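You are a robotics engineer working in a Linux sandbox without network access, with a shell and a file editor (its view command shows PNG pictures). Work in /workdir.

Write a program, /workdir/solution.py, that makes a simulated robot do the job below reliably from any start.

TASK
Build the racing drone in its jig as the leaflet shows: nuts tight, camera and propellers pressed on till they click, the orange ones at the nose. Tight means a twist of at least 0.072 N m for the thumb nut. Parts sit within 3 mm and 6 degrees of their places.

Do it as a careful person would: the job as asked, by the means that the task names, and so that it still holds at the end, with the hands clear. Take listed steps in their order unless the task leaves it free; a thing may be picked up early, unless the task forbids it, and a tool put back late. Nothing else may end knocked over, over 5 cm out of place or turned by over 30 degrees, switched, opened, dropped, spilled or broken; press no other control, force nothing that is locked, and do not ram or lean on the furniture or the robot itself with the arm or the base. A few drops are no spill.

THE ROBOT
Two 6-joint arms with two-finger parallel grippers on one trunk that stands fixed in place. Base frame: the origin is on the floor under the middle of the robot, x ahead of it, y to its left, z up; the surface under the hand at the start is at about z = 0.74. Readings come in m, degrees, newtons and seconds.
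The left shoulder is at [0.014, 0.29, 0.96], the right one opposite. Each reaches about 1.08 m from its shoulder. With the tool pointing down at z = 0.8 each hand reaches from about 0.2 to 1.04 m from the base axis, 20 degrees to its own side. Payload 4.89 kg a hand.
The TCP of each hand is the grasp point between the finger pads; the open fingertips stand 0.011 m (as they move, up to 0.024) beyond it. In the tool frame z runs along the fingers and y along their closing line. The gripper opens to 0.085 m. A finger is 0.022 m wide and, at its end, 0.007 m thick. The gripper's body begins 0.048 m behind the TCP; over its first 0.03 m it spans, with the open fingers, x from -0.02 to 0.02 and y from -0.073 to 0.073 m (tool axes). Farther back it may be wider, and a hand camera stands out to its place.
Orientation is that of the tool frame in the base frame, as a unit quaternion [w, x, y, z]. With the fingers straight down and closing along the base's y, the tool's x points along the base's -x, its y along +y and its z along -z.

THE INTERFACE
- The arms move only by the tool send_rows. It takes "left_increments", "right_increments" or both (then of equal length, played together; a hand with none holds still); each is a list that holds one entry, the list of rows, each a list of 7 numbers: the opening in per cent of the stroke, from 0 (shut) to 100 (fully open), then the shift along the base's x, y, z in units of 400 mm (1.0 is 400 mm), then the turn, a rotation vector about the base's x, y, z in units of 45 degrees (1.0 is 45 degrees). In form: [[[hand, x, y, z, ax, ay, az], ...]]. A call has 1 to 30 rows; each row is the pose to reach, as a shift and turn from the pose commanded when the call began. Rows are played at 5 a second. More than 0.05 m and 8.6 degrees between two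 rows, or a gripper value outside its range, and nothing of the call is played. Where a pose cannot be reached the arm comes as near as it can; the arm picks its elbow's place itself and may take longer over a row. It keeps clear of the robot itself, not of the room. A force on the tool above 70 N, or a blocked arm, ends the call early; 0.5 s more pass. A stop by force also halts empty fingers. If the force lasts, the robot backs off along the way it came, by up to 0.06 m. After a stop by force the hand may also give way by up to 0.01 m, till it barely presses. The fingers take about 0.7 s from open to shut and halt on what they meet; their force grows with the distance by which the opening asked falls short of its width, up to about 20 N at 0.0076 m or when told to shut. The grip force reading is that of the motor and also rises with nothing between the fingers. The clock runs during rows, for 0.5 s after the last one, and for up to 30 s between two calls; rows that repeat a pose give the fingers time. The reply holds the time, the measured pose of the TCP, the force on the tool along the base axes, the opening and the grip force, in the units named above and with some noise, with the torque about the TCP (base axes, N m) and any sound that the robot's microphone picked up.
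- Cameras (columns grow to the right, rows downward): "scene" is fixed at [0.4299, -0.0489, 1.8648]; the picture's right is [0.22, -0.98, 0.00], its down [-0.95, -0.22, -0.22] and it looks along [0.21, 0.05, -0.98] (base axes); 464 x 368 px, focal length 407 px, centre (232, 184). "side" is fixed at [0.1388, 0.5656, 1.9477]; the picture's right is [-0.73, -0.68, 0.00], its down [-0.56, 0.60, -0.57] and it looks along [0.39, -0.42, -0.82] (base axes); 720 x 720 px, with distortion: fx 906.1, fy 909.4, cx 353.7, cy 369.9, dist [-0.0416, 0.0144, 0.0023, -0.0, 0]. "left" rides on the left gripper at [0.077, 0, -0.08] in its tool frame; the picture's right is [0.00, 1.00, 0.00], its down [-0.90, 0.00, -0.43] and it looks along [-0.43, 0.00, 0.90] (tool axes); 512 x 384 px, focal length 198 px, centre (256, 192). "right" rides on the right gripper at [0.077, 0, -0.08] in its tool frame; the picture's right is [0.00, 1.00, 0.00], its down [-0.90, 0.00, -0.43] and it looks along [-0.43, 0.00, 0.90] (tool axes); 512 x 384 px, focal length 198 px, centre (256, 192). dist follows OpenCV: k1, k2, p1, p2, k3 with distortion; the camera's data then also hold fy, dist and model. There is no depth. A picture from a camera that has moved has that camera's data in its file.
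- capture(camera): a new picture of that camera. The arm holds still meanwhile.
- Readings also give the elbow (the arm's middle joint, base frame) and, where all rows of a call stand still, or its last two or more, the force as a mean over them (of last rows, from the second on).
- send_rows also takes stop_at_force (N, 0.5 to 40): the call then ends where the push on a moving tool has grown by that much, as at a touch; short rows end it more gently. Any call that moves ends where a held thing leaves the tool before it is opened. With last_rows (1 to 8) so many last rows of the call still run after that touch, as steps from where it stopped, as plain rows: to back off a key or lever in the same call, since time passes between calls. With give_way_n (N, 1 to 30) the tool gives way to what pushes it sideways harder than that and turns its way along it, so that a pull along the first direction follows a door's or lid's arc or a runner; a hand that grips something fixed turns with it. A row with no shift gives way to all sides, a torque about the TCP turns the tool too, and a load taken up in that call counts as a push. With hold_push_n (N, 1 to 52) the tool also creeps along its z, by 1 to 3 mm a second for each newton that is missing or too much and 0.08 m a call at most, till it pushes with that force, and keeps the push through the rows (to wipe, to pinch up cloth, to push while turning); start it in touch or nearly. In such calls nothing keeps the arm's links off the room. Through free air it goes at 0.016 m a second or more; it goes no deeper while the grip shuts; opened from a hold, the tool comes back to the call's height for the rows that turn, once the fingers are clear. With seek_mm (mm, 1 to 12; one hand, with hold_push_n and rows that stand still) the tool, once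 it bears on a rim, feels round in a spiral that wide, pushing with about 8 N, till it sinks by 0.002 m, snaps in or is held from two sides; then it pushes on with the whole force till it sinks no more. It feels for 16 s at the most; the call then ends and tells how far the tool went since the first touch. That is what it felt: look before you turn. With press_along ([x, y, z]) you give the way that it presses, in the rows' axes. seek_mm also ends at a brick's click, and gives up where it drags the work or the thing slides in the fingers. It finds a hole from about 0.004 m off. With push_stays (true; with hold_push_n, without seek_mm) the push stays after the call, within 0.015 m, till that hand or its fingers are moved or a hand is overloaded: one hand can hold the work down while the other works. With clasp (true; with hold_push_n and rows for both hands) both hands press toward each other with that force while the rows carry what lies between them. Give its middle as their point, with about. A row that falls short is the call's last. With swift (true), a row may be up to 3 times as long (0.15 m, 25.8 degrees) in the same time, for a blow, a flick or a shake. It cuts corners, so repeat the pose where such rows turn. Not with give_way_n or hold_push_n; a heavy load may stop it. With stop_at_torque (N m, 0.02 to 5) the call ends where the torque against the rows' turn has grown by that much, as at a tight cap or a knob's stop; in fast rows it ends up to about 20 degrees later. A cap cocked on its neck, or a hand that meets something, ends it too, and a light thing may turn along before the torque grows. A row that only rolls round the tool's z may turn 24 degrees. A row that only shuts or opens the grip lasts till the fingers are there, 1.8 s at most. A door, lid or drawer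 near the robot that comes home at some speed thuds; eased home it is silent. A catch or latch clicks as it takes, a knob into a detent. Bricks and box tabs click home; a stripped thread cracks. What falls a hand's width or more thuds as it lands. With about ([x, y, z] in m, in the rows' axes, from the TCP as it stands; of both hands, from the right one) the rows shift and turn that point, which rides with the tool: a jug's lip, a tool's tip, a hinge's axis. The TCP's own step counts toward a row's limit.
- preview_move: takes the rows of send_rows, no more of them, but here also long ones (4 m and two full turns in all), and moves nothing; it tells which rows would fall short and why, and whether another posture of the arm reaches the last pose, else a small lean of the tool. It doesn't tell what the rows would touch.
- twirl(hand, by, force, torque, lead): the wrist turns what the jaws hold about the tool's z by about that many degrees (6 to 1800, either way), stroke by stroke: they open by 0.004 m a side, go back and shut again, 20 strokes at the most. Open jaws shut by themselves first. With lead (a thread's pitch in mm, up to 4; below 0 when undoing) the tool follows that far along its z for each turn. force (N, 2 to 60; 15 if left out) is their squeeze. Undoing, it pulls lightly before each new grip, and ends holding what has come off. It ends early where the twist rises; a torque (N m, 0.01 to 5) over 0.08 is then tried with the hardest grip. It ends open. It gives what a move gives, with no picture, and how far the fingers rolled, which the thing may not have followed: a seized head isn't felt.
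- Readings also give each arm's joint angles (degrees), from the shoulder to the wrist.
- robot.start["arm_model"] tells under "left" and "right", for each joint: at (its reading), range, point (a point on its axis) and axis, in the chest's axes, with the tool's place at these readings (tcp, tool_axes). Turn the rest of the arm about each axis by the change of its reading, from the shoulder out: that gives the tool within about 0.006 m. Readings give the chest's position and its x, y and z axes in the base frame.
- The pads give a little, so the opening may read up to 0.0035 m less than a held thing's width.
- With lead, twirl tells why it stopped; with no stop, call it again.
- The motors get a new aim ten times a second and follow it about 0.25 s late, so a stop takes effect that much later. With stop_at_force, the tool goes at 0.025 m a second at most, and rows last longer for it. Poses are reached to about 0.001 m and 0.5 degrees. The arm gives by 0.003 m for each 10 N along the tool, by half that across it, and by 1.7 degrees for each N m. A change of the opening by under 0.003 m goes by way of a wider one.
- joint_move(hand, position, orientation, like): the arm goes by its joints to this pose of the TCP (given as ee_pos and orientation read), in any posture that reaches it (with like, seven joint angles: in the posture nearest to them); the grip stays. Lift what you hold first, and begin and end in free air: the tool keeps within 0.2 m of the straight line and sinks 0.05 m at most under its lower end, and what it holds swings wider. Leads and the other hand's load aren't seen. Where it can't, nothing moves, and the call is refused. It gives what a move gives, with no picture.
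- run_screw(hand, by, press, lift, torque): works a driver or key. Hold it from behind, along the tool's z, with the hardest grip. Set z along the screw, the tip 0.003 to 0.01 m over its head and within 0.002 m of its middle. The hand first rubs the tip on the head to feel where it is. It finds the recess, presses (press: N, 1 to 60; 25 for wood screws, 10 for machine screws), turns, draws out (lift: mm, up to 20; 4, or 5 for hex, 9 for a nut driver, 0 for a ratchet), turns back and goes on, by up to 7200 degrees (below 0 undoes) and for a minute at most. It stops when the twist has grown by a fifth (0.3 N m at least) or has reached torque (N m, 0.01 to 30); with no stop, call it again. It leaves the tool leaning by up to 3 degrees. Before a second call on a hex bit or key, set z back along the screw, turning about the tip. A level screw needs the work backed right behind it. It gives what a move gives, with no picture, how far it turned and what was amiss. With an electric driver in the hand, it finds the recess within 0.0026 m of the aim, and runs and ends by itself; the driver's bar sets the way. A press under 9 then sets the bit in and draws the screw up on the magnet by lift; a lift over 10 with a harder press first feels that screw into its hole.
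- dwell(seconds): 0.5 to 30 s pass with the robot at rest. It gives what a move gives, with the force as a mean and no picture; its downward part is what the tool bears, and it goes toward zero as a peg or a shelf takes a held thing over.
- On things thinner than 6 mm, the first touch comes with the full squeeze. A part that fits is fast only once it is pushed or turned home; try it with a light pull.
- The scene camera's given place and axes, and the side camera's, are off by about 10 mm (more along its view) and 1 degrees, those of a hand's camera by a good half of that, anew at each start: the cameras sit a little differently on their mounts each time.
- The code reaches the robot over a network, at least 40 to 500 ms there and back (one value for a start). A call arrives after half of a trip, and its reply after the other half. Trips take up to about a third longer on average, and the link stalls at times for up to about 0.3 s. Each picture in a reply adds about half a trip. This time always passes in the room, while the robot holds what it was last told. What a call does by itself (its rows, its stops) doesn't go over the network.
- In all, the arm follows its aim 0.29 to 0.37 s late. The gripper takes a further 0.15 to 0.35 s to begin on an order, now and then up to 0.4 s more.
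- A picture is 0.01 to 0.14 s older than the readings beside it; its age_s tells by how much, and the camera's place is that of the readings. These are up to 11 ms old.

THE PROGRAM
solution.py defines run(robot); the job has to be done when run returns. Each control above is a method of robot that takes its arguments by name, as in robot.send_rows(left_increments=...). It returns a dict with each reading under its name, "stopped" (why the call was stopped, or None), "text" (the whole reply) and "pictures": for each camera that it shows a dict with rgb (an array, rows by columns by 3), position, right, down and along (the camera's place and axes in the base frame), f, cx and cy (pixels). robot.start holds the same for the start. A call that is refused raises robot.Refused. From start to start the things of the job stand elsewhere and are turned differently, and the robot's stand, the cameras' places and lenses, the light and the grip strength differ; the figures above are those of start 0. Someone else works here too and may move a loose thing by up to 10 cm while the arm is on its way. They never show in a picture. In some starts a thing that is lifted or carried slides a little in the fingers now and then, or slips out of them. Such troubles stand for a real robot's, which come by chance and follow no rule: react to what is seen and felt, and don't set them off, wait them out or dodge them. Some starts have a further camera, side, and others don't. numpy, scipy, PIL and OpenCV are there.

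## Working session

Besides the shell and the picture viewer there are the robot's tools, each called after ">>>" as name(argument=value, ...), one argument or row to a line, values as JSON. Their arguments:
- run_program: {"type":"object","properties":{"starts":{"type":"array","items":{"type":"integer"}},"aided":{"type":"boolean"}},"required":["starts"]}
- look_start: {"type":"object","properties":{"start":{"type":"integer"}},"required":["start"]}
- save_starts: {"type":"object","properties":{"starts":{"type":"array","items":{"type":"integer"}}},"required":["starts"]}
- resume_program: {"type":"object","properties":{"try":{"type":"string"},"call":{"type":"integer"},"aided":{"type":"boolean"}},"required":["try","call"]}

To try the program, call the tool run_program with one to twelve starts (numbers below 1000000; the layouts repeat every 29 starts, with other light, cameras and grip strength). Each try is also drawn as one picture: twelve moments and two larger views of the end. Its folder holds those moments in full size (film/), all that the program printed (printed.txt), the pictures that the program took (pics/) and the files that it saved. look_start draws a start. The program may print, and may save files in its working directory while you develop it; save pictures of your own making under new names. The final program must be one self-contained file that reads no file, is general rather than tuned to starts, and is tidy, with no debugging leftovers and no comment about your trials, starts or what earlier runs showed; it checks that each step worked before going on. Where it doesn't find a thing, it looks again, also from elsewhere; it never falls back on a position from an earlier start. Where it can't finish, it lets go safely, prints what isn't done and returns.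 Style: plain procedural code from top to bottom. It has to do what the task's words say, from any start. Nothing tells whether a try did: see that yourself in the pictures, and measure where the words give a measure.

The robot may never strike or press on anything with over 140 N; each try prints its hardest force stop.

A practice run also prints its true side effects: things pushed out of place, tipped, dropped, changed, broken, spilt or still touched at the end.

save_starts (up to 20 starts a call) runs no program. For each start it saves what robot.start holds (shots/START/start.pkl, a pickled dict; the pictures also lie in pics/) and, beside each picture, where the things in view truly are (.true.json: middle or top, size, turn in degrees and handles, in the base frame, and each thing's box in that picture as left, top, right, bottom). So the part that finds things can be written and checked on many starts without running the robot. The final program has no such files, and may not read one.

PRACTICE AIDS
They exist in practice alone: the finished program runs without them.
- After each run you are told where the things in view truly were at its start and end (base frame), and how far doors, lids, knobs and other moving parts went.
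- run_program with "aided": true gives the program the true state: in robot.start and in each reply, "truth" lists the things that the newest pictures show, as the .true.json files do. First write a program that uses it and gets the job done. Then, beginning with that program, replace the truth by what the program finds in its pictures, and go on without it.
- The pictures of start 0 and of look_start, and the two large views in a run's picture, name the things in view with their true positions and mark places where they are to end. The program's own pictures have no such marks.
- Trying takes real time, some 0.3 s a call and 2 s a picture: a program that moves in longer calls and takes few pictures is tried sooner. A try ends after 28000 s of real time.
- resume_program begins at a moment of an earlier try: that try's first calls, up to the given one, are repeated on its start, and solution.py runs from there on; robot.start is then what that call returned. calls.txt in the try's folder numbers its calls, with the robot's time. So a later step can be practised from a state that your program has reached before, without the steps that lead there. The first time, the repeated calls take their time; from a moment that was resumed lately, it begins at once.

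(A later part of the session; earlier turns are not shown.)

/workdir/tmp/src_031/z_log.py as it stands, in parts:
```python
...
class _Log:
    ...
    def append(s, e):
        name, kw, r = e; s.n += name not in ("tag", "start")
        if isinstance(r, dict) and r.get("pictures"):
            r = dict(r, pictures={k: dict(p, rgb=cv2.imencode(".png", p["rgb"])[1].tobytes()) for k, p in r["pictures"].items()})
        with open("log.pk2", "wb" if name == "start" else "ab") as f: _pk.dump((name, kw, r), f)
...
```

>>> resume_program(
  try="031_start236",
  call=557,
)

```text
start 236: the program ran to its end; ended at 1102 s after 7 calls; force stops 0; side effects: qd nut2 is still touched; picture: runs/032_start236/film.png
truly, at the start (base frame, m): motor arm middle [0.934, 0.402, 0.757], turned 33.0 degrees; motor arm middle [0.837, 0.215, 0.757], turned 76.0 degrees; motor arm middle [0.567, 0.302, 0.757], turned 105.0 degrees; motor arm middle [0.88, 0.039, 0.757], turned 75.0 degrees; speed controller middle [0.721, 0.397, 0.744], turned 7.0 degrees; flight controller middle [0.831, 0.461, 0.744], turned 45.0 degrees; standoff middle [0.74, -0.052, 0.763], turned -156.0 degrees; standoff middle [0.931, -0.362, 0.755], turned 65.0 degrees; standoff middle [0.931, -0.298, 0.755], turned -26.0 degrees; standoff middle [0.633, -0.12, 0.755], turned 165.0 degrees; top plate middle [0.611, -0.368, 0.745], turned 25.0 degrees; push-on propeller middle [0.513, -0.174, 0.748], turned -166.0 degrees; push-on propeller middle [0.746, -0.198, 0.748], turned -91.0 degrees; push-on propeller middle [0.598, -0.267, 0.748], turned 9.0 degrees; push-on propeller middle [0.708, -0.259, 0.748], turned -92.0 degrees; thumb nut middle [0.925, -0.23, 0.745], turned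 -74.0 degrees
truly, at the end (base frame, m): motor arm middle [0.772, -0.034, 0.782], turned -44.0 degrees; motor arm middle [0.663, -0.035, 0.782], turned -134.0 degrees; motor arm middle [0.662, 0.074, 0.782], turned 136.0 degrees; motor arm middle [0.772, 0.074, 0.782], turned 44.0 degrees; speed controller middle [0.727, 0.02, 0.775], turned -90.0 degrees; flight controller middle [0.717, 0.019, 0.784], turned -90.0 degrees; standoff middle [0.751, 0.054, 0.786], turned -169.0 degrees; standoff middle [0.751, -0.014, 0.786], turned 57.0 degrees; standoff middle [0.683, -0.014, 0.786], turned -27.0 degrees; standoff middle [0.683, 0.054, 0.786], turned 172.0 degrees; top plate middle [0.717, 0.02, 0.806], turned 90.0 degrees; push-on propeller middle [0.513, -0.174, 0.748], turned -166.0 degrees; push-on propeller middle [0.513, -0.034, 0.748], turned -90.0 degrees; push-on propeller middle [0.598, -0.267, 0.748], turned 9.0 degrees; push-on propeller middle [0.708, -0.259, 0.748], turned -92.0 degrees; thumb nut middle [0.683, -0.014, 0.809], turned -161.0 degrees
clock: 1096.7
left_ee_pos: [0.4199, 0.3289, 1.0308]
left_orientation: [0.0, 0.0, 1.0, 0.001]
left_wrist_force: [-0.4, 0.5, -0.6]
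left_torque: [0.0, 0.01, 0.05]
left_finger_gap: 0.0853
left_finger_force: 0.1
left_joint angles: [-6.9, -18.6, 0.0, 121.8, 103.3, 90.1, -6.8]
left_elbow: [-0.0732, 0.3977, 1.3622]
right_ee_pos: [0.7507, -0.0145, 0.8308]
right_orientation: [0.0, 0.707, 0.707, 0.001]
right_wrist_force: [-0.4, -0.6, 0.7]
right_torque: [-0.03, 0.01, -0.03]
right_finger_gap: 0.015
right_finger_force: 31.4
right_joint angles: [20.8, 50.8, 0.0, 62.5, 113.5, 90.0, 110.8]
right_elbow: [0.3699, -0.2946, 1.2303]
right joints allow a turn about the tool's z of: [60.0, -280.0]
chest position: [-0.0001, 0.0001, 0.96]
chest axes: [[1.0, 0.0, 0.0], [0.0, 1.0, 0.0], [0.0, 0.0, 1.0]]
[0.7508, -0.0147, 0.8302] [0.0, -0.5, -0.2] 0.015 stopped in row 3 (right hand): the force on the tool changed by as much as was asked; the commanded pose now lies on the row's line, as far along as the tool got
[0.7508, -0.0147, 0.8302] [0.5, 0.1, -0.2] 0.015 stopped in row 4 (right hand): the force on the tool changed by as much as was asked; the commanded pose now lies on the row's line, as far along as the tool got
[0.7508, -0.0147, 0.8302] [0.9, 0.6, -0.2] 0.015 stopped in row 3 (right hand): the force on the tool changed by as much as was asked; the commanded pose now lies on the row's line, as far along as the tool got
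```

```bash
cd /workdir && cp tmp/solution_031.py solution.py && md5sum solution.py && ls runs/032_start236/pics && cat dev/sol.py | head -30 && python3 - <<'E'
import cv2,numpy as np,glob
ims=[]
fs=['/workdir/runs/031_start236/pics/607_right.png','/workdir/runs/031_start236/pics/532_right.png','/workdir/runs/031_start236/pics/610_right.png']+sorted(glob.glob('/workdir/runs/032_start236/pics/*right.png'))[1:3]+['/workdir/runs/031_start236/pics/603_right.png']
for f in fs:
    im=cv2.imread(f)
    im=cv2.resize(im[170:270,206:306],None,fx=5,fy=5,interpolation=cv2.INTER_CUBIC); cv2.putText(im,f[14:17]+f[-14:],(3,14),0,.5,(0,255,255),1); ims.append(im)
cv2.imwrite('/workdir/tmp/p.png',np.vstack([np.hstack(ims[:3]),np.hstack(ims[3:6])]))
E
grep -hE "nut" runs/030_start205/out.txt | head -20 | cut -c1-220; grep -n "def slip_on" -A26 src/g_work.py
```

```text
622313584de4ddfc8a1ccbe4be6eb8ed  solution.py
616_right.json
616_right.png
618_right.json
618_right.png
620_right.json
620_right.png
622_right.json
622_right.png
"""dev: loads the sources as one module and replays logs"""
import sys,glob,pickle,os,types,time
sys.path.insert(0,'/workdir/dev')
_src=''.join(open(f).read() for f in sorted(glob.glob('/workdir/src/[a-w]_*.py')))
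open('/workdir/tmp/whole.py','w').write(_src)
exec(compile(_src,'/workdir/tmp/whole.py','exec'))
from mont import mont
def tag(t): pass
np.set_printoptions(suppress=True,linewidth=190,precision=2)
def load(run): return pickle.load(open(glob.glob(f'/workdir/runs/{run}*/log.pkl')[0],'rb'))
def replay(run,fresh=True,starts=True,hook=None):
    L=load(run); P=[]; t=None; n=0
    for name,kw,rep in L:
        if name=='start':
            if fresh: begin(types.SimpleNamespace(start=rep))
            else: note(rep)
            if hook: hook()
            if starts and fresh:
                for h in HANDS:
                    if h in rep['pictures']: p=picture_of(h,rep['pictures'][h]); p.update(tag='start',n=0,truth=rep.get('truth'),gap=W['gap'][h]); P.append(p)
            continue
        if name=='tag': t=rep; continue
        n+=1
        if name=='capture':
            if kw['camera'] in HANDS:
                p=picture_of(kw['camera'],rep['pictures'][kw['camera']]); p.update(tag=t,n=n,truth=rep.get('truth'),gap=W['gap'][kw['camera']]); P.append(p); t=None
        elif 'left_ee_pos' in rep: note(rep)
    return P
def old005():
    import logs
jig [616.9  -79.75 740.     0.  ] stock [('top plate', 0.82), ('arm', 0.73), ('arm', 0.85), ('arm', 0.8), ('arm', 0.82), ('speed controller', 0.78), ('camera', 0.83), ('orange propeller', 0.87), ('orange propeller', 0.95
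MOVE nut right final 11 [ 696.42 -409.17  739.3    -5.  ] [0 0] tool [10.  0. -0.] -> [650.9  -45.75 803.7    0.  ] [15.  0. -0.]
  examine nut [0.85 0.85] [ 696.68 -409.53  739.3    -5.  ] 0.85 moved [ 0.26 -0.36  0.  ] raw 0.0
  examine nut [0.89 0.89] [ 696.64 -409.14  739.3    -5.  ] 0.86 moved [-0.03  0.39  0.  ] raw 0.4
MOVE nut right final 13 [ 757.85 -444.92  739.3    -5.  ] [0 0] tool [-125.   -0.    0.] -> [582.9  -45.75 803.7   30.  ] [-90.  -0.  -0.]
  examine nut [0.88 0.88] [ 757.55 -445.19  739.3    -5.  ] 0.86 moved [-0.3  -0.27  0.  ] raw 0.0
  examine nut [0.92 0.92] [ 757.31 -444.68  739.3    -5.  ] 0.88 moved [-0.24  0.5   0.  ] raw 0.1
MOVE nut right final 11 [ 610.23 -523.97  739.3     0.  ] [0 0] tool [-135.   -0.    0.] -> [ 582.9  -113.75  803.7     0.  ] [-135.   -0.    0.]
  examine nut [0.84 0.85] [ 610.24 -524.51  739.3     0.  ] 0.84 moved [ 0.01 -0.54  0.  ] raw 0.0
  examine nut [0.91 0.91] [ 610.01 -523.87  739.3     0.  ] 0.85 moved [-0.23  0.64  0.  ] raw 0.5
MOVE nut right final 13 [ 806.58 -491.35  739.3    -5.  ] [0 0] tool [-140.   -0.    0.] -> [ 650.9  -113.75  803.7    45.  ] [-90.  -0.  -0.]
  examine nut [0.88 0.9 ] [ 805.76 -491.78  739.3    -5.  ] 0.89 moved [-0.82 -0.43  0.  ] raw 0.0
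  examine nut [0.88 0.88] [ 805.73 -491.35  739.3    -5.  ] 0.89 moved [-0.03  0.43  0.  ] raw -0.3
258:def slip_on(hand, goal):
259-    """Lowers the load over its studs or into its socket, feeling for them where it bears on a rim.
260-    Tells whether it has gone onto them."""
261-    (entry, guided, rest), level = SEATING[W["load"][hand]["kind"]], goal[2, 3]
262-    miss = settle(hand, raised(goal, entry + 4), 0.4 if entry < 10 else 0.7)
263-    say(hand, "settled")  # dev
264-    if miss > 4 or not has_load(hand):
265-        return False
266-    touched = lower(hand, [(level + entry - 3, 1), (level + rest + 3, 3), (level + rest - 4, 1)])
267-    height = W["tool"][hand][2, 3] - level
268-    say(hand, f"touch {height - rest:.1f} side {W['tool'][hand][:2, 3] - goal[:2, 3]}")  # dev
269-    for _ in range(3):
270-        if height < rest + 1.6 or not has_load(hand):
271-            break
272-        play(hand, [W["aim"][hand]] * 3, hold_push_n=6, seek_mm=3, press_along=[0, 0, -1])
273-        before, height = height, W["tool"][hand][2, 3] - level
274-        say(hand, f"seek {height - rest:.1f} side {W['tool'][hand][:2, 3] - goal[:2, 3]}")  # dev
275-        if height > before - 1.5:
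276-            break
277-    return touched and has_load(hand) and rest - 2.5 < height < guided
278-
279-
280-def clicks(kind):
281-    return kind == "camera" or kind in PROPELLERS
282-
283-
284-def press_home(hand):
```

View /workdir/tmp/p.png

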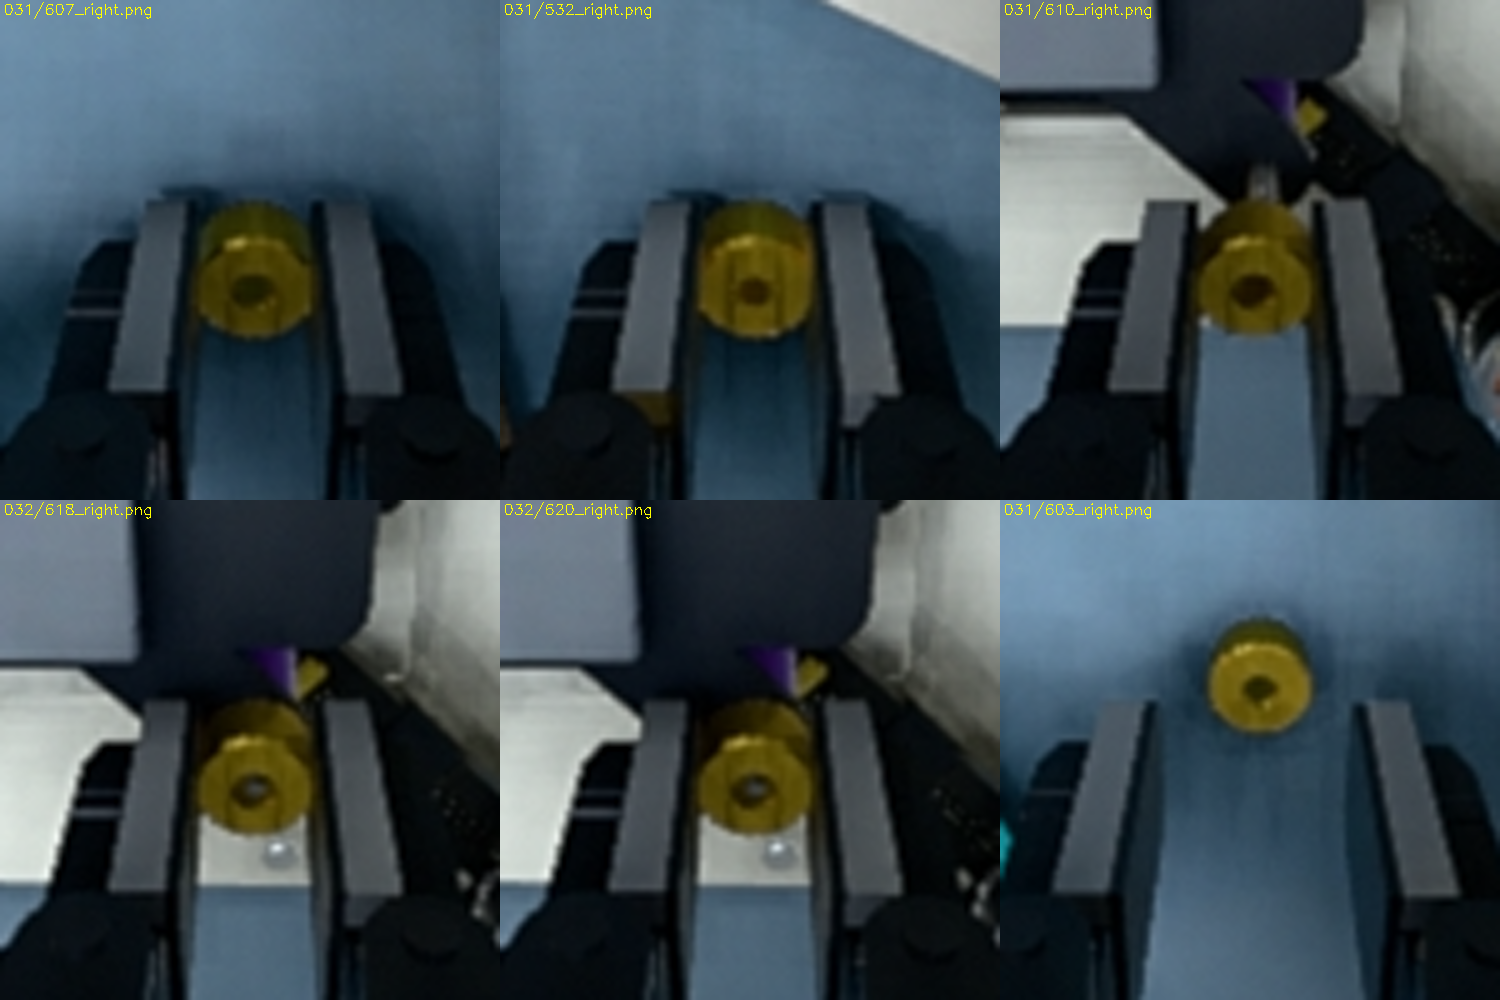

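```bash
cd /workdir && python3 - <<'E'
import cv2,numpy as np,glob
ims=[]
for n in (438,440,446,451,453,455,459,555,557,561,563,565,569,576,578,580,582,585,587,594):
    im=cv2.imread(f'/workdir/runs/031_start236/pics/{n}_right.png')
    im=cv2.resize(im[70:270,128:384],None,fx=1.25,fy=1.25,interpolation=cv2.INTER_CUBIC); cv2.putText(im,str(n),(3,14),0,.5,(0,255,255),1); ims.append(im)
cv2.imwrite('/workdir/tmp/p.png',np.vstack([np.hstack(ims[i:i+5]) for i in range(0,20,5)]))
E
grep -l "MOVE nut.*\(aside\|rough\)" runs/*/out.txt | head -30; grep -h "MOVE nut" runs/*/out.txt | awk '{print $4}' | sort | uniq -c
```

```text
runs/011_start0/out.txt
runs/013_start12/out.txt
runs/013_start13/out.txt
runs/013_start16/out.txt
runs/013_start3/out.txt
runs/013_start6/out.txt
runs/013_start7/out.txt
runs/014_start18/out.txt
runs/014_start20/out.txt
runs/014_start21/out.txt
runs/014_start25/out.txt
runs/014_start26/out.txt
runs/014_start28/out.txt
runs/014_start48/out.txt
runs/016_start47/out.txt
runs/016_start81/out.txt
runs/018_start20/out.txt
runs/019_start116/out.txt
runs/019_start117/out.txt
runs/019_start126/out.txt
runs/019_start131/out.txt
runs/019_start133/out.txt
runs/019_start135/out.txt
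runs/019_start139/out.txt
runs/023_start125/out.txt
runs/023_start126/out.txt
runs/023_start151/out.txt
runs/023_start152/out.txt
runs/023_start161/out.txt
runs/023_start163/out.txt
      1 10
      1 11
      1 6
     93 aside
    316 final
```

View /workdir/tmp/p.png

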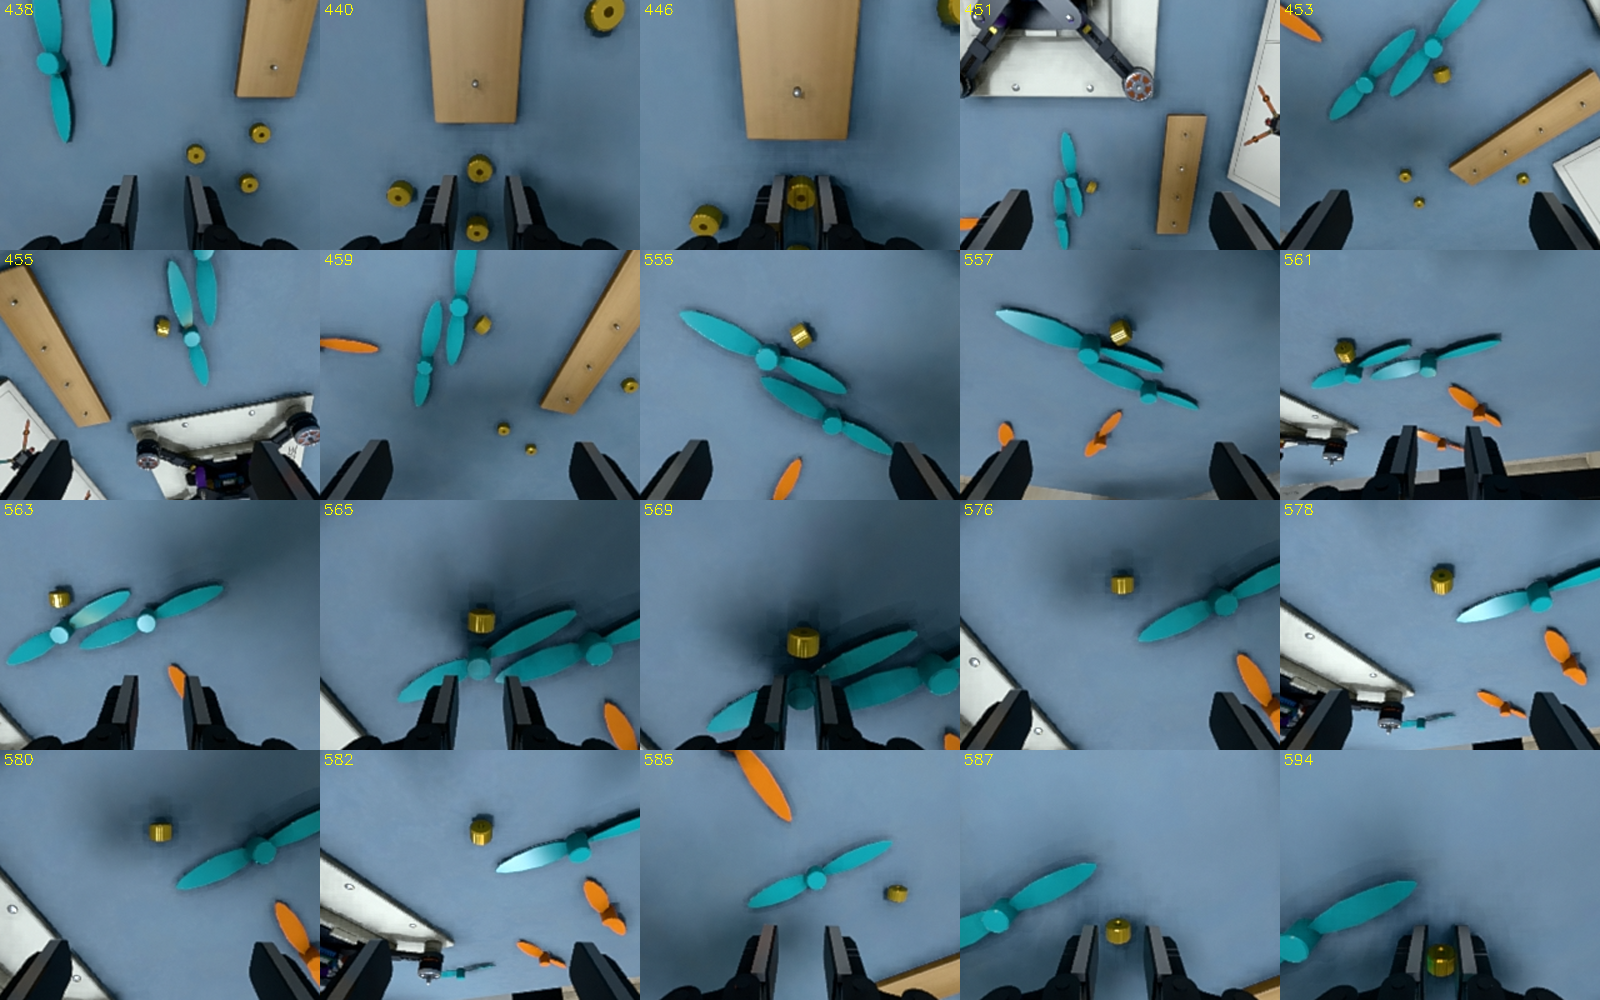

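```bash
cd /workdir && python3 - <<'E'
import glob,re,numpy as np,collections
vals=[]
for f in sorted(glob.glob('runs/0[123]*/out.txt')):
    kind=None; last=None
    for l in open(f):
        if l.startswith('MOVE'):
            if last is not None: vals.append((last,f))
            last=None; kind=l.split()[1]
        m=re.search(r' (touch|seek) (-?[\d.]+) side',l)
        if m and kind=='nut': last=float(m.group(2))
    if last is not None: vals.append((last,f))
v=np.array([x for x,_ in vals]); print(len(v), sorted(collections.Counter((np.round(v*2)/2).tolist()).items()))
print([(x,f[5:-8]) for x,f in vals if x<-1.2])
E
cat src/z_log.py; ls src; cat dev/mock.py | head -70; grep -n "def put_on" -A36 src/g_work.py; grep -n "def reconsider" -A14 src/g_work.py
```

```text
287 [(-4.0, 1), (-2.0, 1), (-1.0, 2), (-0.5, 8), (-0.0, 150), (0.5, 114), (1.0, 2), (1.5, 1), (4.5, 3), (5.0, 1), (7.0, 1), (7.5, 1), (8.5, 1), (10.0, 1)]
[(-4.0, '019_start126'), (-1.9, '030_start213')]


# ---- development only
import pickle as _pk, time as _tm, traceback as _tb, sys as _sys, os as _os
np.set_printoptions(suppress=True, linewidth=170, precision=2)
class _Log:
    n = 0
    def clear(s): s.n = 0
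    def append(s, e):
        name, kw, r = e; s.n += name not in ("tag", "start")
        if isinstance(r, dict) and r.get("pictures"):
            r = dict(r, pictures={k: dict(p, rgb=cv2.imencode(".png", p["rgb"])[1].tobytes()) for k, p in r["pictures"].items()})
        with open("log.pk2", "wb" if name == "start" else "ab") as f: _pk.dump((name, kw, r), f)
LOG = _Log()
RESUME = None
class _Spy:
    def __init__(s, robot):
        s._r = robot; s.start = robot.start; s.Refused = robot.Refused; LOG.append(("start", {}, robot.start))
    def __getattr__(s, name):
        def call(**kw):
            try:
                t0 = _tm.time(); r = getattr(s._r, name)(**kw); r["real"] = _tm.time() - t0
            except s.Refused as e:
                LOG.append((name, kw, {"refused": str(e)})); raise
            LOG.append((name, kw, r)); return r
        return call
def tag(t): LOG.append(("tag", {}, t))
def xyz(f): return np.r_[f[:3, 3], yaw_of(f)]
def _n(): return LOG.n + W.get("n0", 0)
def extra(r): return [l for l in r["text"].split("\n") if not l.startswith(("left_", "right_", "chest", "clock", "stops so")) and "joints allow" not in l]
def say(hand, t=""):
    r = W["reply"]; e = W["tool"][hand][:3, 3] - W["aim"][hand][:3, 3]
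    print(f"  #{_n()} t={r['clock']} r={r.get('real', 0):.0f} {t}: err", e, "F", W["force"][hand], "T", r[hand + "_torque"], "gap", round(W["gap"][hand], 1), *[x.replace("the force on the tool changed by as much as was asked; the commanded pose now lies on the row's line, as far along as the tool got", "FORCE") for x in extra(r)])
def checkpoint():
    print("CHECKPOINT", _n(), "built", len(W["built"]), "cpu", round(_tm.process_time()))
    keep = {k: v for k, v in W.items() if k not in ("robot", "reply", "heights", "owners", "costs", "drawn")}
    if "bench" in keep: keep["bench"] = keep["bench"][::4, ::4].copy()
    _pk.dump(keep, open(f"ck{_n()}.pkl", "wb"))
def resumed():
    if not RESUME: return False
    W.update(_pk.load(open(RESUME, "rb"))); W["bench"] = np.kron(W["bench"], np.ones((4, 4))).astype(np.float32)
    W["n0"] = int(RESUME.split("ck")[-1][:-4]); note(W["robot"].start)
    return True
_run = run
def run(robot):
    t = _tm.time(); out = _sys.stdout; _sys.stdout = open("out.txt", "w", buffering=1)
    try:
        _run(_Spy(robot))
    except Exception:
        _tb.print_exc(file=_sys.stdout); _tb.print_exc(limit=-2, file=out)
    finally:
        _sys.stdout.close(); _sys.stdout = out
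        import resource; print("MB", resource.getrusage(0).ru_maxrss // 1024, "real", round(_tm.time() - t), "cpu", round(_tm.process_time()), "".join(open("out.txt").readlines()[-1:])[:300])
def skip(kind, seats): return False
a_base.py
b_shapes.py
c_sight.py
d_jig.py
e_stock.py
e_tilted.py
f_plan.py
g_work.py
x1.py
x10.py
x11.py
x12.py
x13.py
x14.py
x2.py
x3.py
x4.py
x5.py
x6.py
x7.py
x8.py
x9.py
x_common.py
z_log.py
"""dev: a crude kinematic stand-in for the robot, to run the logic offline"""
import sys,os,pickle,time,types
import numpy as np, cv2
src=open('/workdir/solution.py').read(); G={'__name__':'s'}; exec(compile(src,'/workdir/solution.py','exec'),G)
globals().update({k:v for k,v in G.items() if not k.startswith('__')})
RGB={WHITE:(215,213,205),GREY:(130,130,135),DARK:(25,25,28),RED:(190,25,25),ORANGE:(235,120,30),GOLD:(190,150,35),GREEN:(20,90,45),TEAL:(20,170,170),BLUE:(20,80,190),PURPLE:(90,30,150)}
class Refused(Exception): pass
class Mock:
    Refused=Refused
    def __init__(s,layout,hook=None):
        K=pickle.load(open(f'/workdir/tmp/W{layout}.pkl','rb')); s.K=K; s.hook=hook
        s.parts=[dict(kind=p['kind'],frame=p['frame'].copy()) for p in K['loose']]; s.jig=K['jig']
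        st=pickle.load(open(f'/workdir/shots/{layout}/start.pkl','rb'))
        s.tool={h:hand_pose(1000*np.array(st[h+'_ee_pos'])) for h in HANDS}; s.gap={h:85. for h in HANDS}; s.held={h:None for h in HANDS}; s.t=0; s.turns=0; s.n=0
        s.start=s.reply(); s.start.update({k:st[k] for k in ('arm_model','chest position')}); s.start['pictures']={h:s.shot(h) for h in HANDS}
    def reply(s,stopped=None,**kw):
        r=dict(stopped=stopped,text=stopped or '',clock=round(s.t,1),pictures={},**kw)
        for h in HANDS:
            x,y,z,w=Rotation.from_matrix(s.tool[h][:3,:3]).as_quat()
            r.update({h+'_ee_pos':list(s.tool[h][:3,3]/1000),h+'_orientation':[w,x,y,z],h+'_finger_gap':s.gap[h]/1000,h+'_wrist_force':[0,0,0],h+'_torque':[0,0,0],h+'_finger_force':0})
        return r
    def shot(s,h):
        lens=s.tool[h]@LENS; S=2; im=np.empty((384*S,512*S,3),np.uint8); im[:]=TABLE_RGB; inv=inverse(lens); items=[]
        for sh,f in [(SHAPES['jig'],s.jig),(hand_shape(s.gap[h]),s.tool[h])]+[(SHAPES[p['kind']],p['frame']) for p in s.parts]:
            for so in sh['solids'][(3 if f is s.tool[h] else 0):]:
                c=apply(f,so['corners']); q=apply(inv,c)
                if q[:,2].min()>3 or f is s.tool[h]: items.append((c[:,2].max()-(30 if f is s.tool[h] else 0),q,so['colour']))
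        for _,q,col in sorted(items,key=lambda i:i[0]):
            px=((q[:,:2]/np.maximum(q[:,2:],5)*198+(256,192))*S-0.5).clip(-4000,4000)
            cv2.fillConvexPoly(im,cv2.convexHull(np.rint(px*16).astype(np.int32)),RGB[col],cv2.LINE_8,4)
        im=cv2.GaussianBlur(cv2.resize(im,(512,384),interpolation=cv2.INTER_AREA),(0,0),0.6)
        return dict(rgb=im,position=lens[:3,3]/1000,right=lens[:3,0],down=lens[:3,1],along=lens[:3,2],f=198.,cx=256,cy=192)
    def capture(s,camera): s.t+=.3; return dict(stopped=None,text='',pictures={camera:s.shot(camera)})
    def floor(s,p):
        l=inverse(s.jig)@p['frame']; r=length(l[:2,3])
        z={'arm':(3,24.7),'speed controller':(3,30.3),'flight controller':(3,39.5),'camera':(60,24.8),'standoff':(52,30.2),'top plate':(3,60.5),'nut':(52,67),'orange propeller':(128,49.8),'teal propeller':(128,49.8)}[p['kind']]
        if r<z[0] and p['frame'][2,2]>.9 and l[2,3]>z[1]-6: return p['frame'][2,3]-740-z[1]
        return apply(p['frame'],SHAPES[p['kind']]['corners'])[:,2].min()-740
    def grip(s,h,want):
        if s.held[h]:
            if want>s.gap[h]: s.held[h]=None; s.gap[h]=want
            return
        if want<s.gap[h]:
            for p in s.parts:
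                q=apply(inverse(s.tool[h])@p['frame'],SKINS[p['kind']]); q=q[(abs(q[:,0])<11)&(q[:,2]<reach_of_tips(s.gap[h]-9))&(q[:,2]>-14)&(abs(q[:,1])<s.gap[h]/2+1)]
                if len(q) and np.ptp(q[:,1])>want:
                    p['frame']=pose(-s.tool[h][:3,1]*(q[:,1].max()+q[:,1].min())/2)@p['frame']
                    s.held[h]=(p,inverse(s.tool[h])@p['frame']); s.gap[h]=np.ptp(q[:,1]); return
        s.gap[h]=want
    def send_rows(s,left_increments=None,right_increments=None,**o):
        h='left' if left_increments else 'right'; rows=(left_increments or right_increments)[0]; st=s.tool[h]; s.t+=.8; s.n+=1
        assert 1<=len(rows)<=30,len(rows)
        for r in rows:
            assert 0<=r[0]<=100 and all(isinstance(v,(int,float)) for v in r),r
            g=pose(np.array(r[1:4])*400)@turned(st,st[:3,3],np.array(r[4:])*45); d,a=apart(g,s.tool[h])
            assert d<=50 and (a<=8.6 or (a<=24 and d<.08)),(d,a)
            if not posture(h,g)['spare']>0: print('MOCK out of reach',g[:3,3])
            s.tool[h]=g; s.t+=.2
            if s.held[h]:
                p,rel=s.held[h]; old=p['frame']; p['frame']=g@rel
                if 'stop_at_torque' in o:
                    p['frame']=raised(old,-a/660); s.held[h]=(p,inverse(g)@p['frame'])
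                    if p['frame'][2,3]<803.7: return s.reply('the torque grew')
                elif s.floor(p)<-.01 and 'stop_at_force' in o:
                    s.tool[h]=raised(g,-s.floor(p)); p['frame']=s.tool[h]@rel
                    return s.reply('force',**({'heard':'snap'} if clicks(p['kind']) else {}))
                if s.hook and s.hook(s,h,p): s.held[h]=None; s.gap[h]=0; return s.reply('the held thing left the tool')
            s.grip(h,r[0]*.85)
        return s.reply()
    def twirl(s,hand,**o): s.t+=13; s.held[hand]=None; s.gap[hand]=22; return s.reply('the twist at the wrist rose to the torque asked for')
336:def put_on(hand, seat, wary):
337-    """Puts the load in its seat. Tells whether the part is there. If not, it is a loose part again."""
338-    kind, goal = W["load"][hand]["kind"], seat @ W["load"][hand]["hold"]
339-    hover = raised(goal, SEATING[kind][0] + 9)
340-    travel(hand, hover)
341-    if not still_holds(hand):
342-        return False
343-    W["heard"] = ""
344-    if (wary and has_slid(hand)) or not slip_on(hand, goal):
345-        say(hand, "NOT ON")  # dev
346-        if still_holds(hand):
347-            tag("not on"); look(hand)  # dev
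348-            glide(hand, raised(W["aim"][hand], hover[2, 3] - W["aim"][hand][2, 3]), step=3, rest=0)
349-            set_aside(hand)
350-        return False
351-    fast = start_nut(hand, goal) if kind == "nut" else not clicks(kind) or press_home(hand)
352-    part = let_go(hand, seat)
353-    if not sits(hand, part) and not (clicks(kind) and fast):
354-        print("  NOT SEATED")  # dev
355-        W["dropped"] = True
356-        if hunt(kind, middle_of(part)) or not fast:
357-            return False
358-        W["faults"].append(f"the {kind} was felt, but not seen, in its seat")
359-    if kind == "nut" and not fast:
360-        W["loose"].append({**part, "frame": raised(seat, SEATING[kind][2])})
361-        return False
362-    if not fast:
363-        W["faults"].append(f"the {kind} did not click")
364-    W["built"].append(part)
365-    return True
366-
367-
368-# ---------------------------------------------------------------- straight arms and tight nuts
369-
370-MOTORS = [flat(0, 0, 0, yaw) @ flat(125, 0, 49.8) for yaw in (45, -45, 135, -135)]
371-TIGHT = 0.12  # N m
372-
5:def reconsider(pictures, part):
6-    """Takes a part to lie in another way, if the pictures that show it clearly bear that out better."""
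7-    kind, clear = part["kind"], [picture for picture in pictures if in_clear_view(picture, part)]
8-    floor, middle, upward = corners_of(part)[:, 2].min() - W["table"], middle_of(part), part["frame"][2, :3]
9-    for rest, turn in rests_of(kind):
10-        if clear and rest[2, :3] @ upward < 0.9:
11-            frame = match(clear[0], SHAPES[kind], [(raised(rest, floor), turn)], middle, 10)[1]
12-            rival = measure(pictures, {"kind": kind, "frame": frame})
13-            print("  rival", np.r_[spin_and_tilt(part)], np.array([credit(picture, part) for picture in clear]), np.r_[spin_and_tilt(rival)], np.array([credit(picture, rival) for picture in clear]))  # dev
14-            if np.mean([credit(picture, rival) - credit(picture, part) for picture in clear]) > 0.05:
15-                part.update(rival)
16-
17-
18-def examine(pictures, part):
19-    """Measures a part from close by. Tells whether it lies as it was thought to."""
```

```bash
cd /workdir && grep -B9 -A6 -E "(touch|seek) -1.9" runs/030_start213/out.txt | cut -c1-170; echo; grep -B6 -A3 -E "(touch|seek) -4.0" runs/019_start126/out.txt | cut -c1-170 | head -24; cat src/x_common.py; cat src/x14.py; sed -n 70,100p dev/mock.py; grep -n "def put_down" -A26 src/g_work.py; grep -n "def install" -A34 src/g_work.py | grep dev
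```

```text
  rival [0 0] [2.] [ 0 90] [1.57]
  examine nut [0.7 0.7] [ 554.72 -131.78  739.3     0.  ] 0.7 moved [-1.28 -1.78  0.  ] raw 0.0
  rival [0 0] [2.   2.12] [ 0 90] [1.49 1.31]
  examine nut [0.82 0.82] [ 555.05 -131.47  739.3     0.  ] 0.76 moved [0.33 0.32 0.  ] raw -0.5
  #486 t=904.9 r=2 shut: err [ 0.55  0.17 -0.57] F [-0.1  0.  -0.4] T [-0.01, 0.02, -0.03] gap 13.6
  load False [ 0.46 -0.17  0.5 ] [0.01 0.09 0.03] 1.0 px 0.99
  load True [-0.74 -0.   -0.43] [-0.   -0.17 -0.01] 1.0 px 1.23
  #495 t=916.1 r=1 settled: err [ 0.5   1.58 -0.6 ] F [0.3 0.3 0.1] T [0.02, -0.01, 0.01] gap 13.6
  #496 t=918.6 r=14 touch 2.3 side [-0.1   0.28]: err [0. 0. 0.] F [ 0.1 -0.2  1.1] T [-0.02, -0.04, -0.03] gap 13.6 stopped in row 10 (right hand): FORCE
  #497 t=924.4 r=44 seek -1.9 side [1.7  0.68]: err [0. 0. 0.] F [-1.7  0.   1.5] T [0.01, -0.09, 0.01] gap 13.6 the right tool went since the first touch: [0.0012, 0.000
  #500 t=934.1 r=48 stroke [650.3 -13.7 831.4]: err [0.5  0.08 0.15] F [ 0.5 -0.5  1.7] T [-0.04, 0.02, 0.01] gap 13.9
  #501 t=941.8 r=45 stroke [649.9 -14.1 831.4]: err [ 0.1  -0.32  0.15] F [ 1.6 -2.5  4.8] T [-0.07, 0.05, -0.01] gap 13.9
  #502 t=949.9 r=61 stroke [650.5 -13.7 831.3]: err [0.7  0.08 0.05] F [-0.6 -0.1  3.1] T [0.0, -0.01, 0.03] gap 13.9
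  #503 t=957.7 r=54 stroke [650.4 -13.8 831.4]: err [ 0.6  -0.02  0.15] F [1.  0.6 2.3] T [0.0, 0.0, 0.0] gap 13.9
  #504 t=965.5 r=54 stroke [651.5 -13.6 831.7]: err [1.7  0.18 0.45] F [ 2.5 -0.8 -0.7] T [0.02, 0.01, 0.02] gap 13.9
  #505 t=973.6 r=54 stroke [650.1 -14.5 831.3]: err [ 0.3  -0.72  0.05] F [-1.1 -1.4  2.7] T [0.0, -0.01, 0.03] gap 13.9

  examine nut [0.61 0.67] [ 762.99 -311.77  739.3     0.  ] 0.67 moved [0.74 0.21 0.  ] raw 1.3
  #491 t=901.1 r=2 shut: err [0.21 0.37 0.43] F [ 0.4 -0.1 -0.2] T [0.02, 0.0, -0.01] gap 17.4
  load False [-1.4  -0.21  0.19] [ 0.04 -0.28 -0.07] 0.33 px 1.81
  load True [-0.19 -0.07  0.61] [-0.01 -0.32  0.13] 0.43 px 0.4
  #500 t=913.8 r=2 settled: err [ 0.2  -0.29  0.5 ] F [-0.3  0.9 -0.6] T [0.01, 0.0, 0.01] gap 17.4
  #501 t=915.8 r=9 touch 5.4 side [0.4  0.11]: err [0. 0. 0.] F [ 0.3 -0.8  0.3] T [0.0, -0.02, 0.01] gap 17.4 stopped in row 7 (right hand): FORCE
  #502 t=933.6 r=208 seek -4.0 side [-6.8   4.61]: err [0. 0. 0.] F [-2.1  1.3  7.5] T [0.0, 0.07, 0.0] gap 17.4 the right tool went since the first touch: [-0.0071, 0.00
  #502 t=933.6 r=208 NOT ON: err [0. 0. 0.] F [-2.1  1.3  7.5] T [0.0, 0.07, 0.0] gap 17.4 the right tool went since the first touch: [-0.0071, 0.0046, -0.009]
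  load True [-0.68 -0.04  0.47] [-0.   -0.25  0.07] 0.5 px 0.47
  #507 t=941.9 r=3 put down -0.6: err [0. 0. 0.] F [ 0.2 -0.2  0.3] T [0.0, -0.01, -0.02] gap 17.4 stopped in row 10 (right hand): FORCE
JIG=flat(766.85,-30.05,740,-0.07)
def settle(hand, goal, tolerance=0.35):
    bias=np.zeros(3)
    for attempt in range(4):
        aim=pose(-bias)@goal
        play(hand,[raised(aim@flat(0,0,0,1.3),3),aim,aim,aim])
        error=W["tool"][hand][:3,3]-goal[:3,3]
        if length(error[:2])<tolerance: break
        bias+=0.7*error
    say(hand,f"settle{attempt}")
def pick(h,place,yaw,width,opening,clear=1.2,lean=(0,0),top=860):
    T=hand_pose((place[0],place[1],740+clear),yaw,lean)@pose((0,0,-reach_of_tips(width)))
    glide(h,raised(W["aim"][h],max(0,top-W["aim"][h][2,3])),raised(T,top-T[2,3]),raised(T,25),gap=opening)
    glide(h,T,step=4,stop_at_force=5); settle(h,T); tag("pregrip"); look(h)
    play(h,[W["aim"][h]]*6,gap=0); say(h,"gripped"); G=W["tool"][h]
    glide(h,raised(W["aim"][h],top-T[2,3])); say(h,"lifted"); tag("lifted"); look(h)
    return G
def put(h,T,hover,opening,top=860,press=0):
    glide(h,raised(T,top-T[2,3]),raised(T,hover)); settle(h,raised(T,hover)); tag("hover"); look(h)
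    for k in range(3):
        glide(h,raised(W["aim"][h],T[2,3]-3-W["aim"][h][2,3]),step=2,rest=0,stop_at_force=3); say(h,"down"); print("above seat",W["tool"][h][2,3]-T[2,3],"side",W["tool"][h][:2,3]-T[:2,3])
        if W["tool"][h][2,3]-T[2,3]<1.5: break
    for k in range(press):
        play(h,[raised(W["aim"][h],-1.5)]*3); say(h,"press"); print("above seat",W["tool"][h][2,3]-T[2,3])
        if W["force"][h][2]>32: break
    if press: play(h,[W["tool"][h]]*3)
    tag("down"); look(h)
    play(h,[W["aim"][h]]*4,gap=opening); say(h,"open")
    glide(h,raised(W["aim"][h],top-T[2,3])); say(h,"up"); tag("done"); look(h)


import random as _rnd, os as _o
DROP = []
_play, _settle, _put_on = play, settle, put_on
ARMED = [None]
def play(hand, path, gap=None, **options):
    if ARMED[0] != "t" or not W["load"][hand] or options:
        return _play(hand, path, gap, **options)
    over = [n for n, goal in enumerate(path[:-1]) if np.abs(apply(inverse(W["jig"]), goal[:3, 3])[:2]).max() < 120 and n > 1]
    if not over:
        return _play(hand, path, gap, **options)
    k, ARMED[0] = _rnd.choice(over[:max(2, len(over) - 2)]), None
    if k > 15:
        _play(hand, path[:k - 10], gap); path, k = path[k - 10:], 10
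    part, start = path[:k + 3], W["aim"][hand]
    wide = (W["load"][hand]["width"] + 6) / 0.85
    rows = [[W["grip"][hand] if n < k - 1 else wide, *((goal[:3, 3] - start[:3, 3]) / 400).tolist(), *(turn_of(goal @ inverse(start)) / 45).tolist()] for n, goal in enumerate(part)]
    reply = note(W["robot"].send_rows(**{hand + "_increments": [rows]}))
    W["aim"][hand] = W["tool"][hand]; W["grip"][hand] = wide
    print("FORCED travel", W["load"][hand]["kind"], part[k][:3, 3] - W["jig"][:3, 3], _n())
    return reply


def settle(hand, goal, tolerance):
    if ARMED[0] and W["load"][hand]:
        if ARMED[0] == "s":
            rel = np.sign((goal[:3, 3] - W["jig"][:3, 3])[:2]); d = [_rnd.uniform(-22, -10), _rnd.uniform(-4, 4)]; _rnd.shuffle(d)
            glide(hand, pose((*(rel * d), 0)) @ W["aim"][hand])
        ARMED[0] = None
        squeeze(hand, W["load"][hand]["width"] + 6)
        print("FORCED hover", W["load"][hand]["kind"], _n())
        return False
    return _settle(hand, goal, tolerance)


def put_on(hand, seat, wary):
    ARMED[0] = DROP.pop(0) if DROP else None
    return _put_on(hand, seat, wary)


def build():
    for slot in range(99):
        try: _o.mkdir(f"/workdir/tmp/slots/{slot}"); break
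        except FileExistsError: pass
    _rnd.seed(slot)
    plan = PLANS[slot % len(PLANS)]
    print("PLAN", plan)
    for word in plan.split():
        number = int(word.rstrip("ths")); DROP[:] = word[len(str(number)):]
        kind, seats = steps()[number]
        checkpoint()
        ok = install(kind, seats)
        print("RESULT", word, kind, ok, _n())
        if not ok:
            W["faults"].append(word + " failed")
            if number < 4 or 7 <= number <= 11: return
    W["faults"].append(plan)
PLANS = ["0 1 2 3 4 5 7s 8s 9s 10s", "0 1 2 3 4 5 6 7s 8t 9s 10s", "0 1 2 3 4 5 7s 8s 9 10 11t 12s 13s", "0 1 2 3 4 5 7 8 9 10s 11t 12s 13s 14t",
         "0 1t 2 3h 4t 5t 6t 7s", "0 1 2 3 7 8 9 10 11h 12s 13s 16t 17h"]

PLANS = ["15s 12s", "12s 8s", "14s 10s", "13s 14s"]
class Done(Exception): pass
_install = install
def next_drag():
    if DROP or ARMED[0]: return None
    draw_relief()
    drag = next(filter(None, map(best_drag, [p for p in W["loose"] if p.get("awkward") and len(p.get("drags", [])) < 2 and not p.get("old")])), None)
    if drag: return drag
    for p in W["loose"]:
        if p.get("awkward"): W["loose"] = without(W["loose"], p); W["built"].append(p)
    raise Done
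def install(kind, seats):
    try: return _install(kind, seats)
    except Done: return True
    def twirl(s,hand,**o): s.t+=13; s.held[hand]=None; s.gap[hand]=22; return s.reply('the twist at the wrist rose to the torque asked for')
if __name__=='__main__':
    os.makedirs('/workdir/tmp/m',exist_ok=True); os.chdir('/workdir/tmp/m')
    for l in sys.argv[1:]:
        m=Mock(int(l)); G['LOG'].clear(); G['run'](m); print(l,'sim time',round(m.t),m.n)
226:def put_down(hand, goal, rest):
227-    """Lets go of the load on the table, at a pose from which it comes to rest at another one."""
228-    tool = goal @ W["load"][hand]["hold"]
229-    travel(hand, raised(tool, 18))
230-    if still_holds(hand):
231-        has_slid(hand)  # dev
232-        lower(hand, [(tool[2, 3] + 6, 3), (tool[2, 3] - 6, 1.5)], 2.5)
233-        say(hand, f"put down {W['tool'][hand][2, 3] - tool[2, 3]:.1f}")  # dev
234-        W["loose"].append(let_go(hand, rest))
235-        tag("left " + W["loose"][-1]["kind"]); look(hand)  # dev
236-
237-
238-def set_aside(hand):
239-    """Stands the load on the handiest free spot, or else where it was taken from."""
240-    load = W["load"][hand]
241-    draw_relief()
242-    spots = free_spots({"kind": load["kind"], "frame": W["tool"][hand] @ inverse(load["hold"])})
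243-    goals = [spot @ tipped(load["kind"], 0, 0) for spot in sum(spots, [])]
244-    costs = [cost_of_pose(hand, goal @ load["hold"], round(load["width"]), None)[0]
245-             + cost_of_going(hand, goal @ load["hold"]) for goal in goals]
246-    goal = goals[np.argmin(costs)] if np.isfinite(costs).any() else load["frame"]
247-    put_down(hand, goal, goal)
248-
249-
250-SEATING = {  # heights over the seat: where a part meets its stud or socket, where that guides it, and where it rests
251-    "arm": (48, 20, 0), "speed controller": (24, 19, 0), "flight controller": (15, 10, 0), "camera": (7.5, 4, 0),
252-    "standoff": (42, 33, 0), "top plate": (12, 7, 0), "nut": (8.5, 6.5, 3.3),
537-            print("NO MOVE", [xyz(part["frame"]) for part in of_kind(W["loose"], kind)])  # dev
544-        print("MOVE", move["part"]["kind"], hand, "final" if final else "aside", round(move["cost"]), xyz(move["part"]["frame"]), np.r_[spin_and_tilt(move["part"])], "tool", np.r_[yaw_and_lean(move["part"]["frame"] @ move["hold"])], "->", xyz(move["goal"]), np.r_[yaw_and_lean(move["goal"] @ move["hold"])])  # dev
557-    if resumed():  # dev
558-        return True  # dev
```

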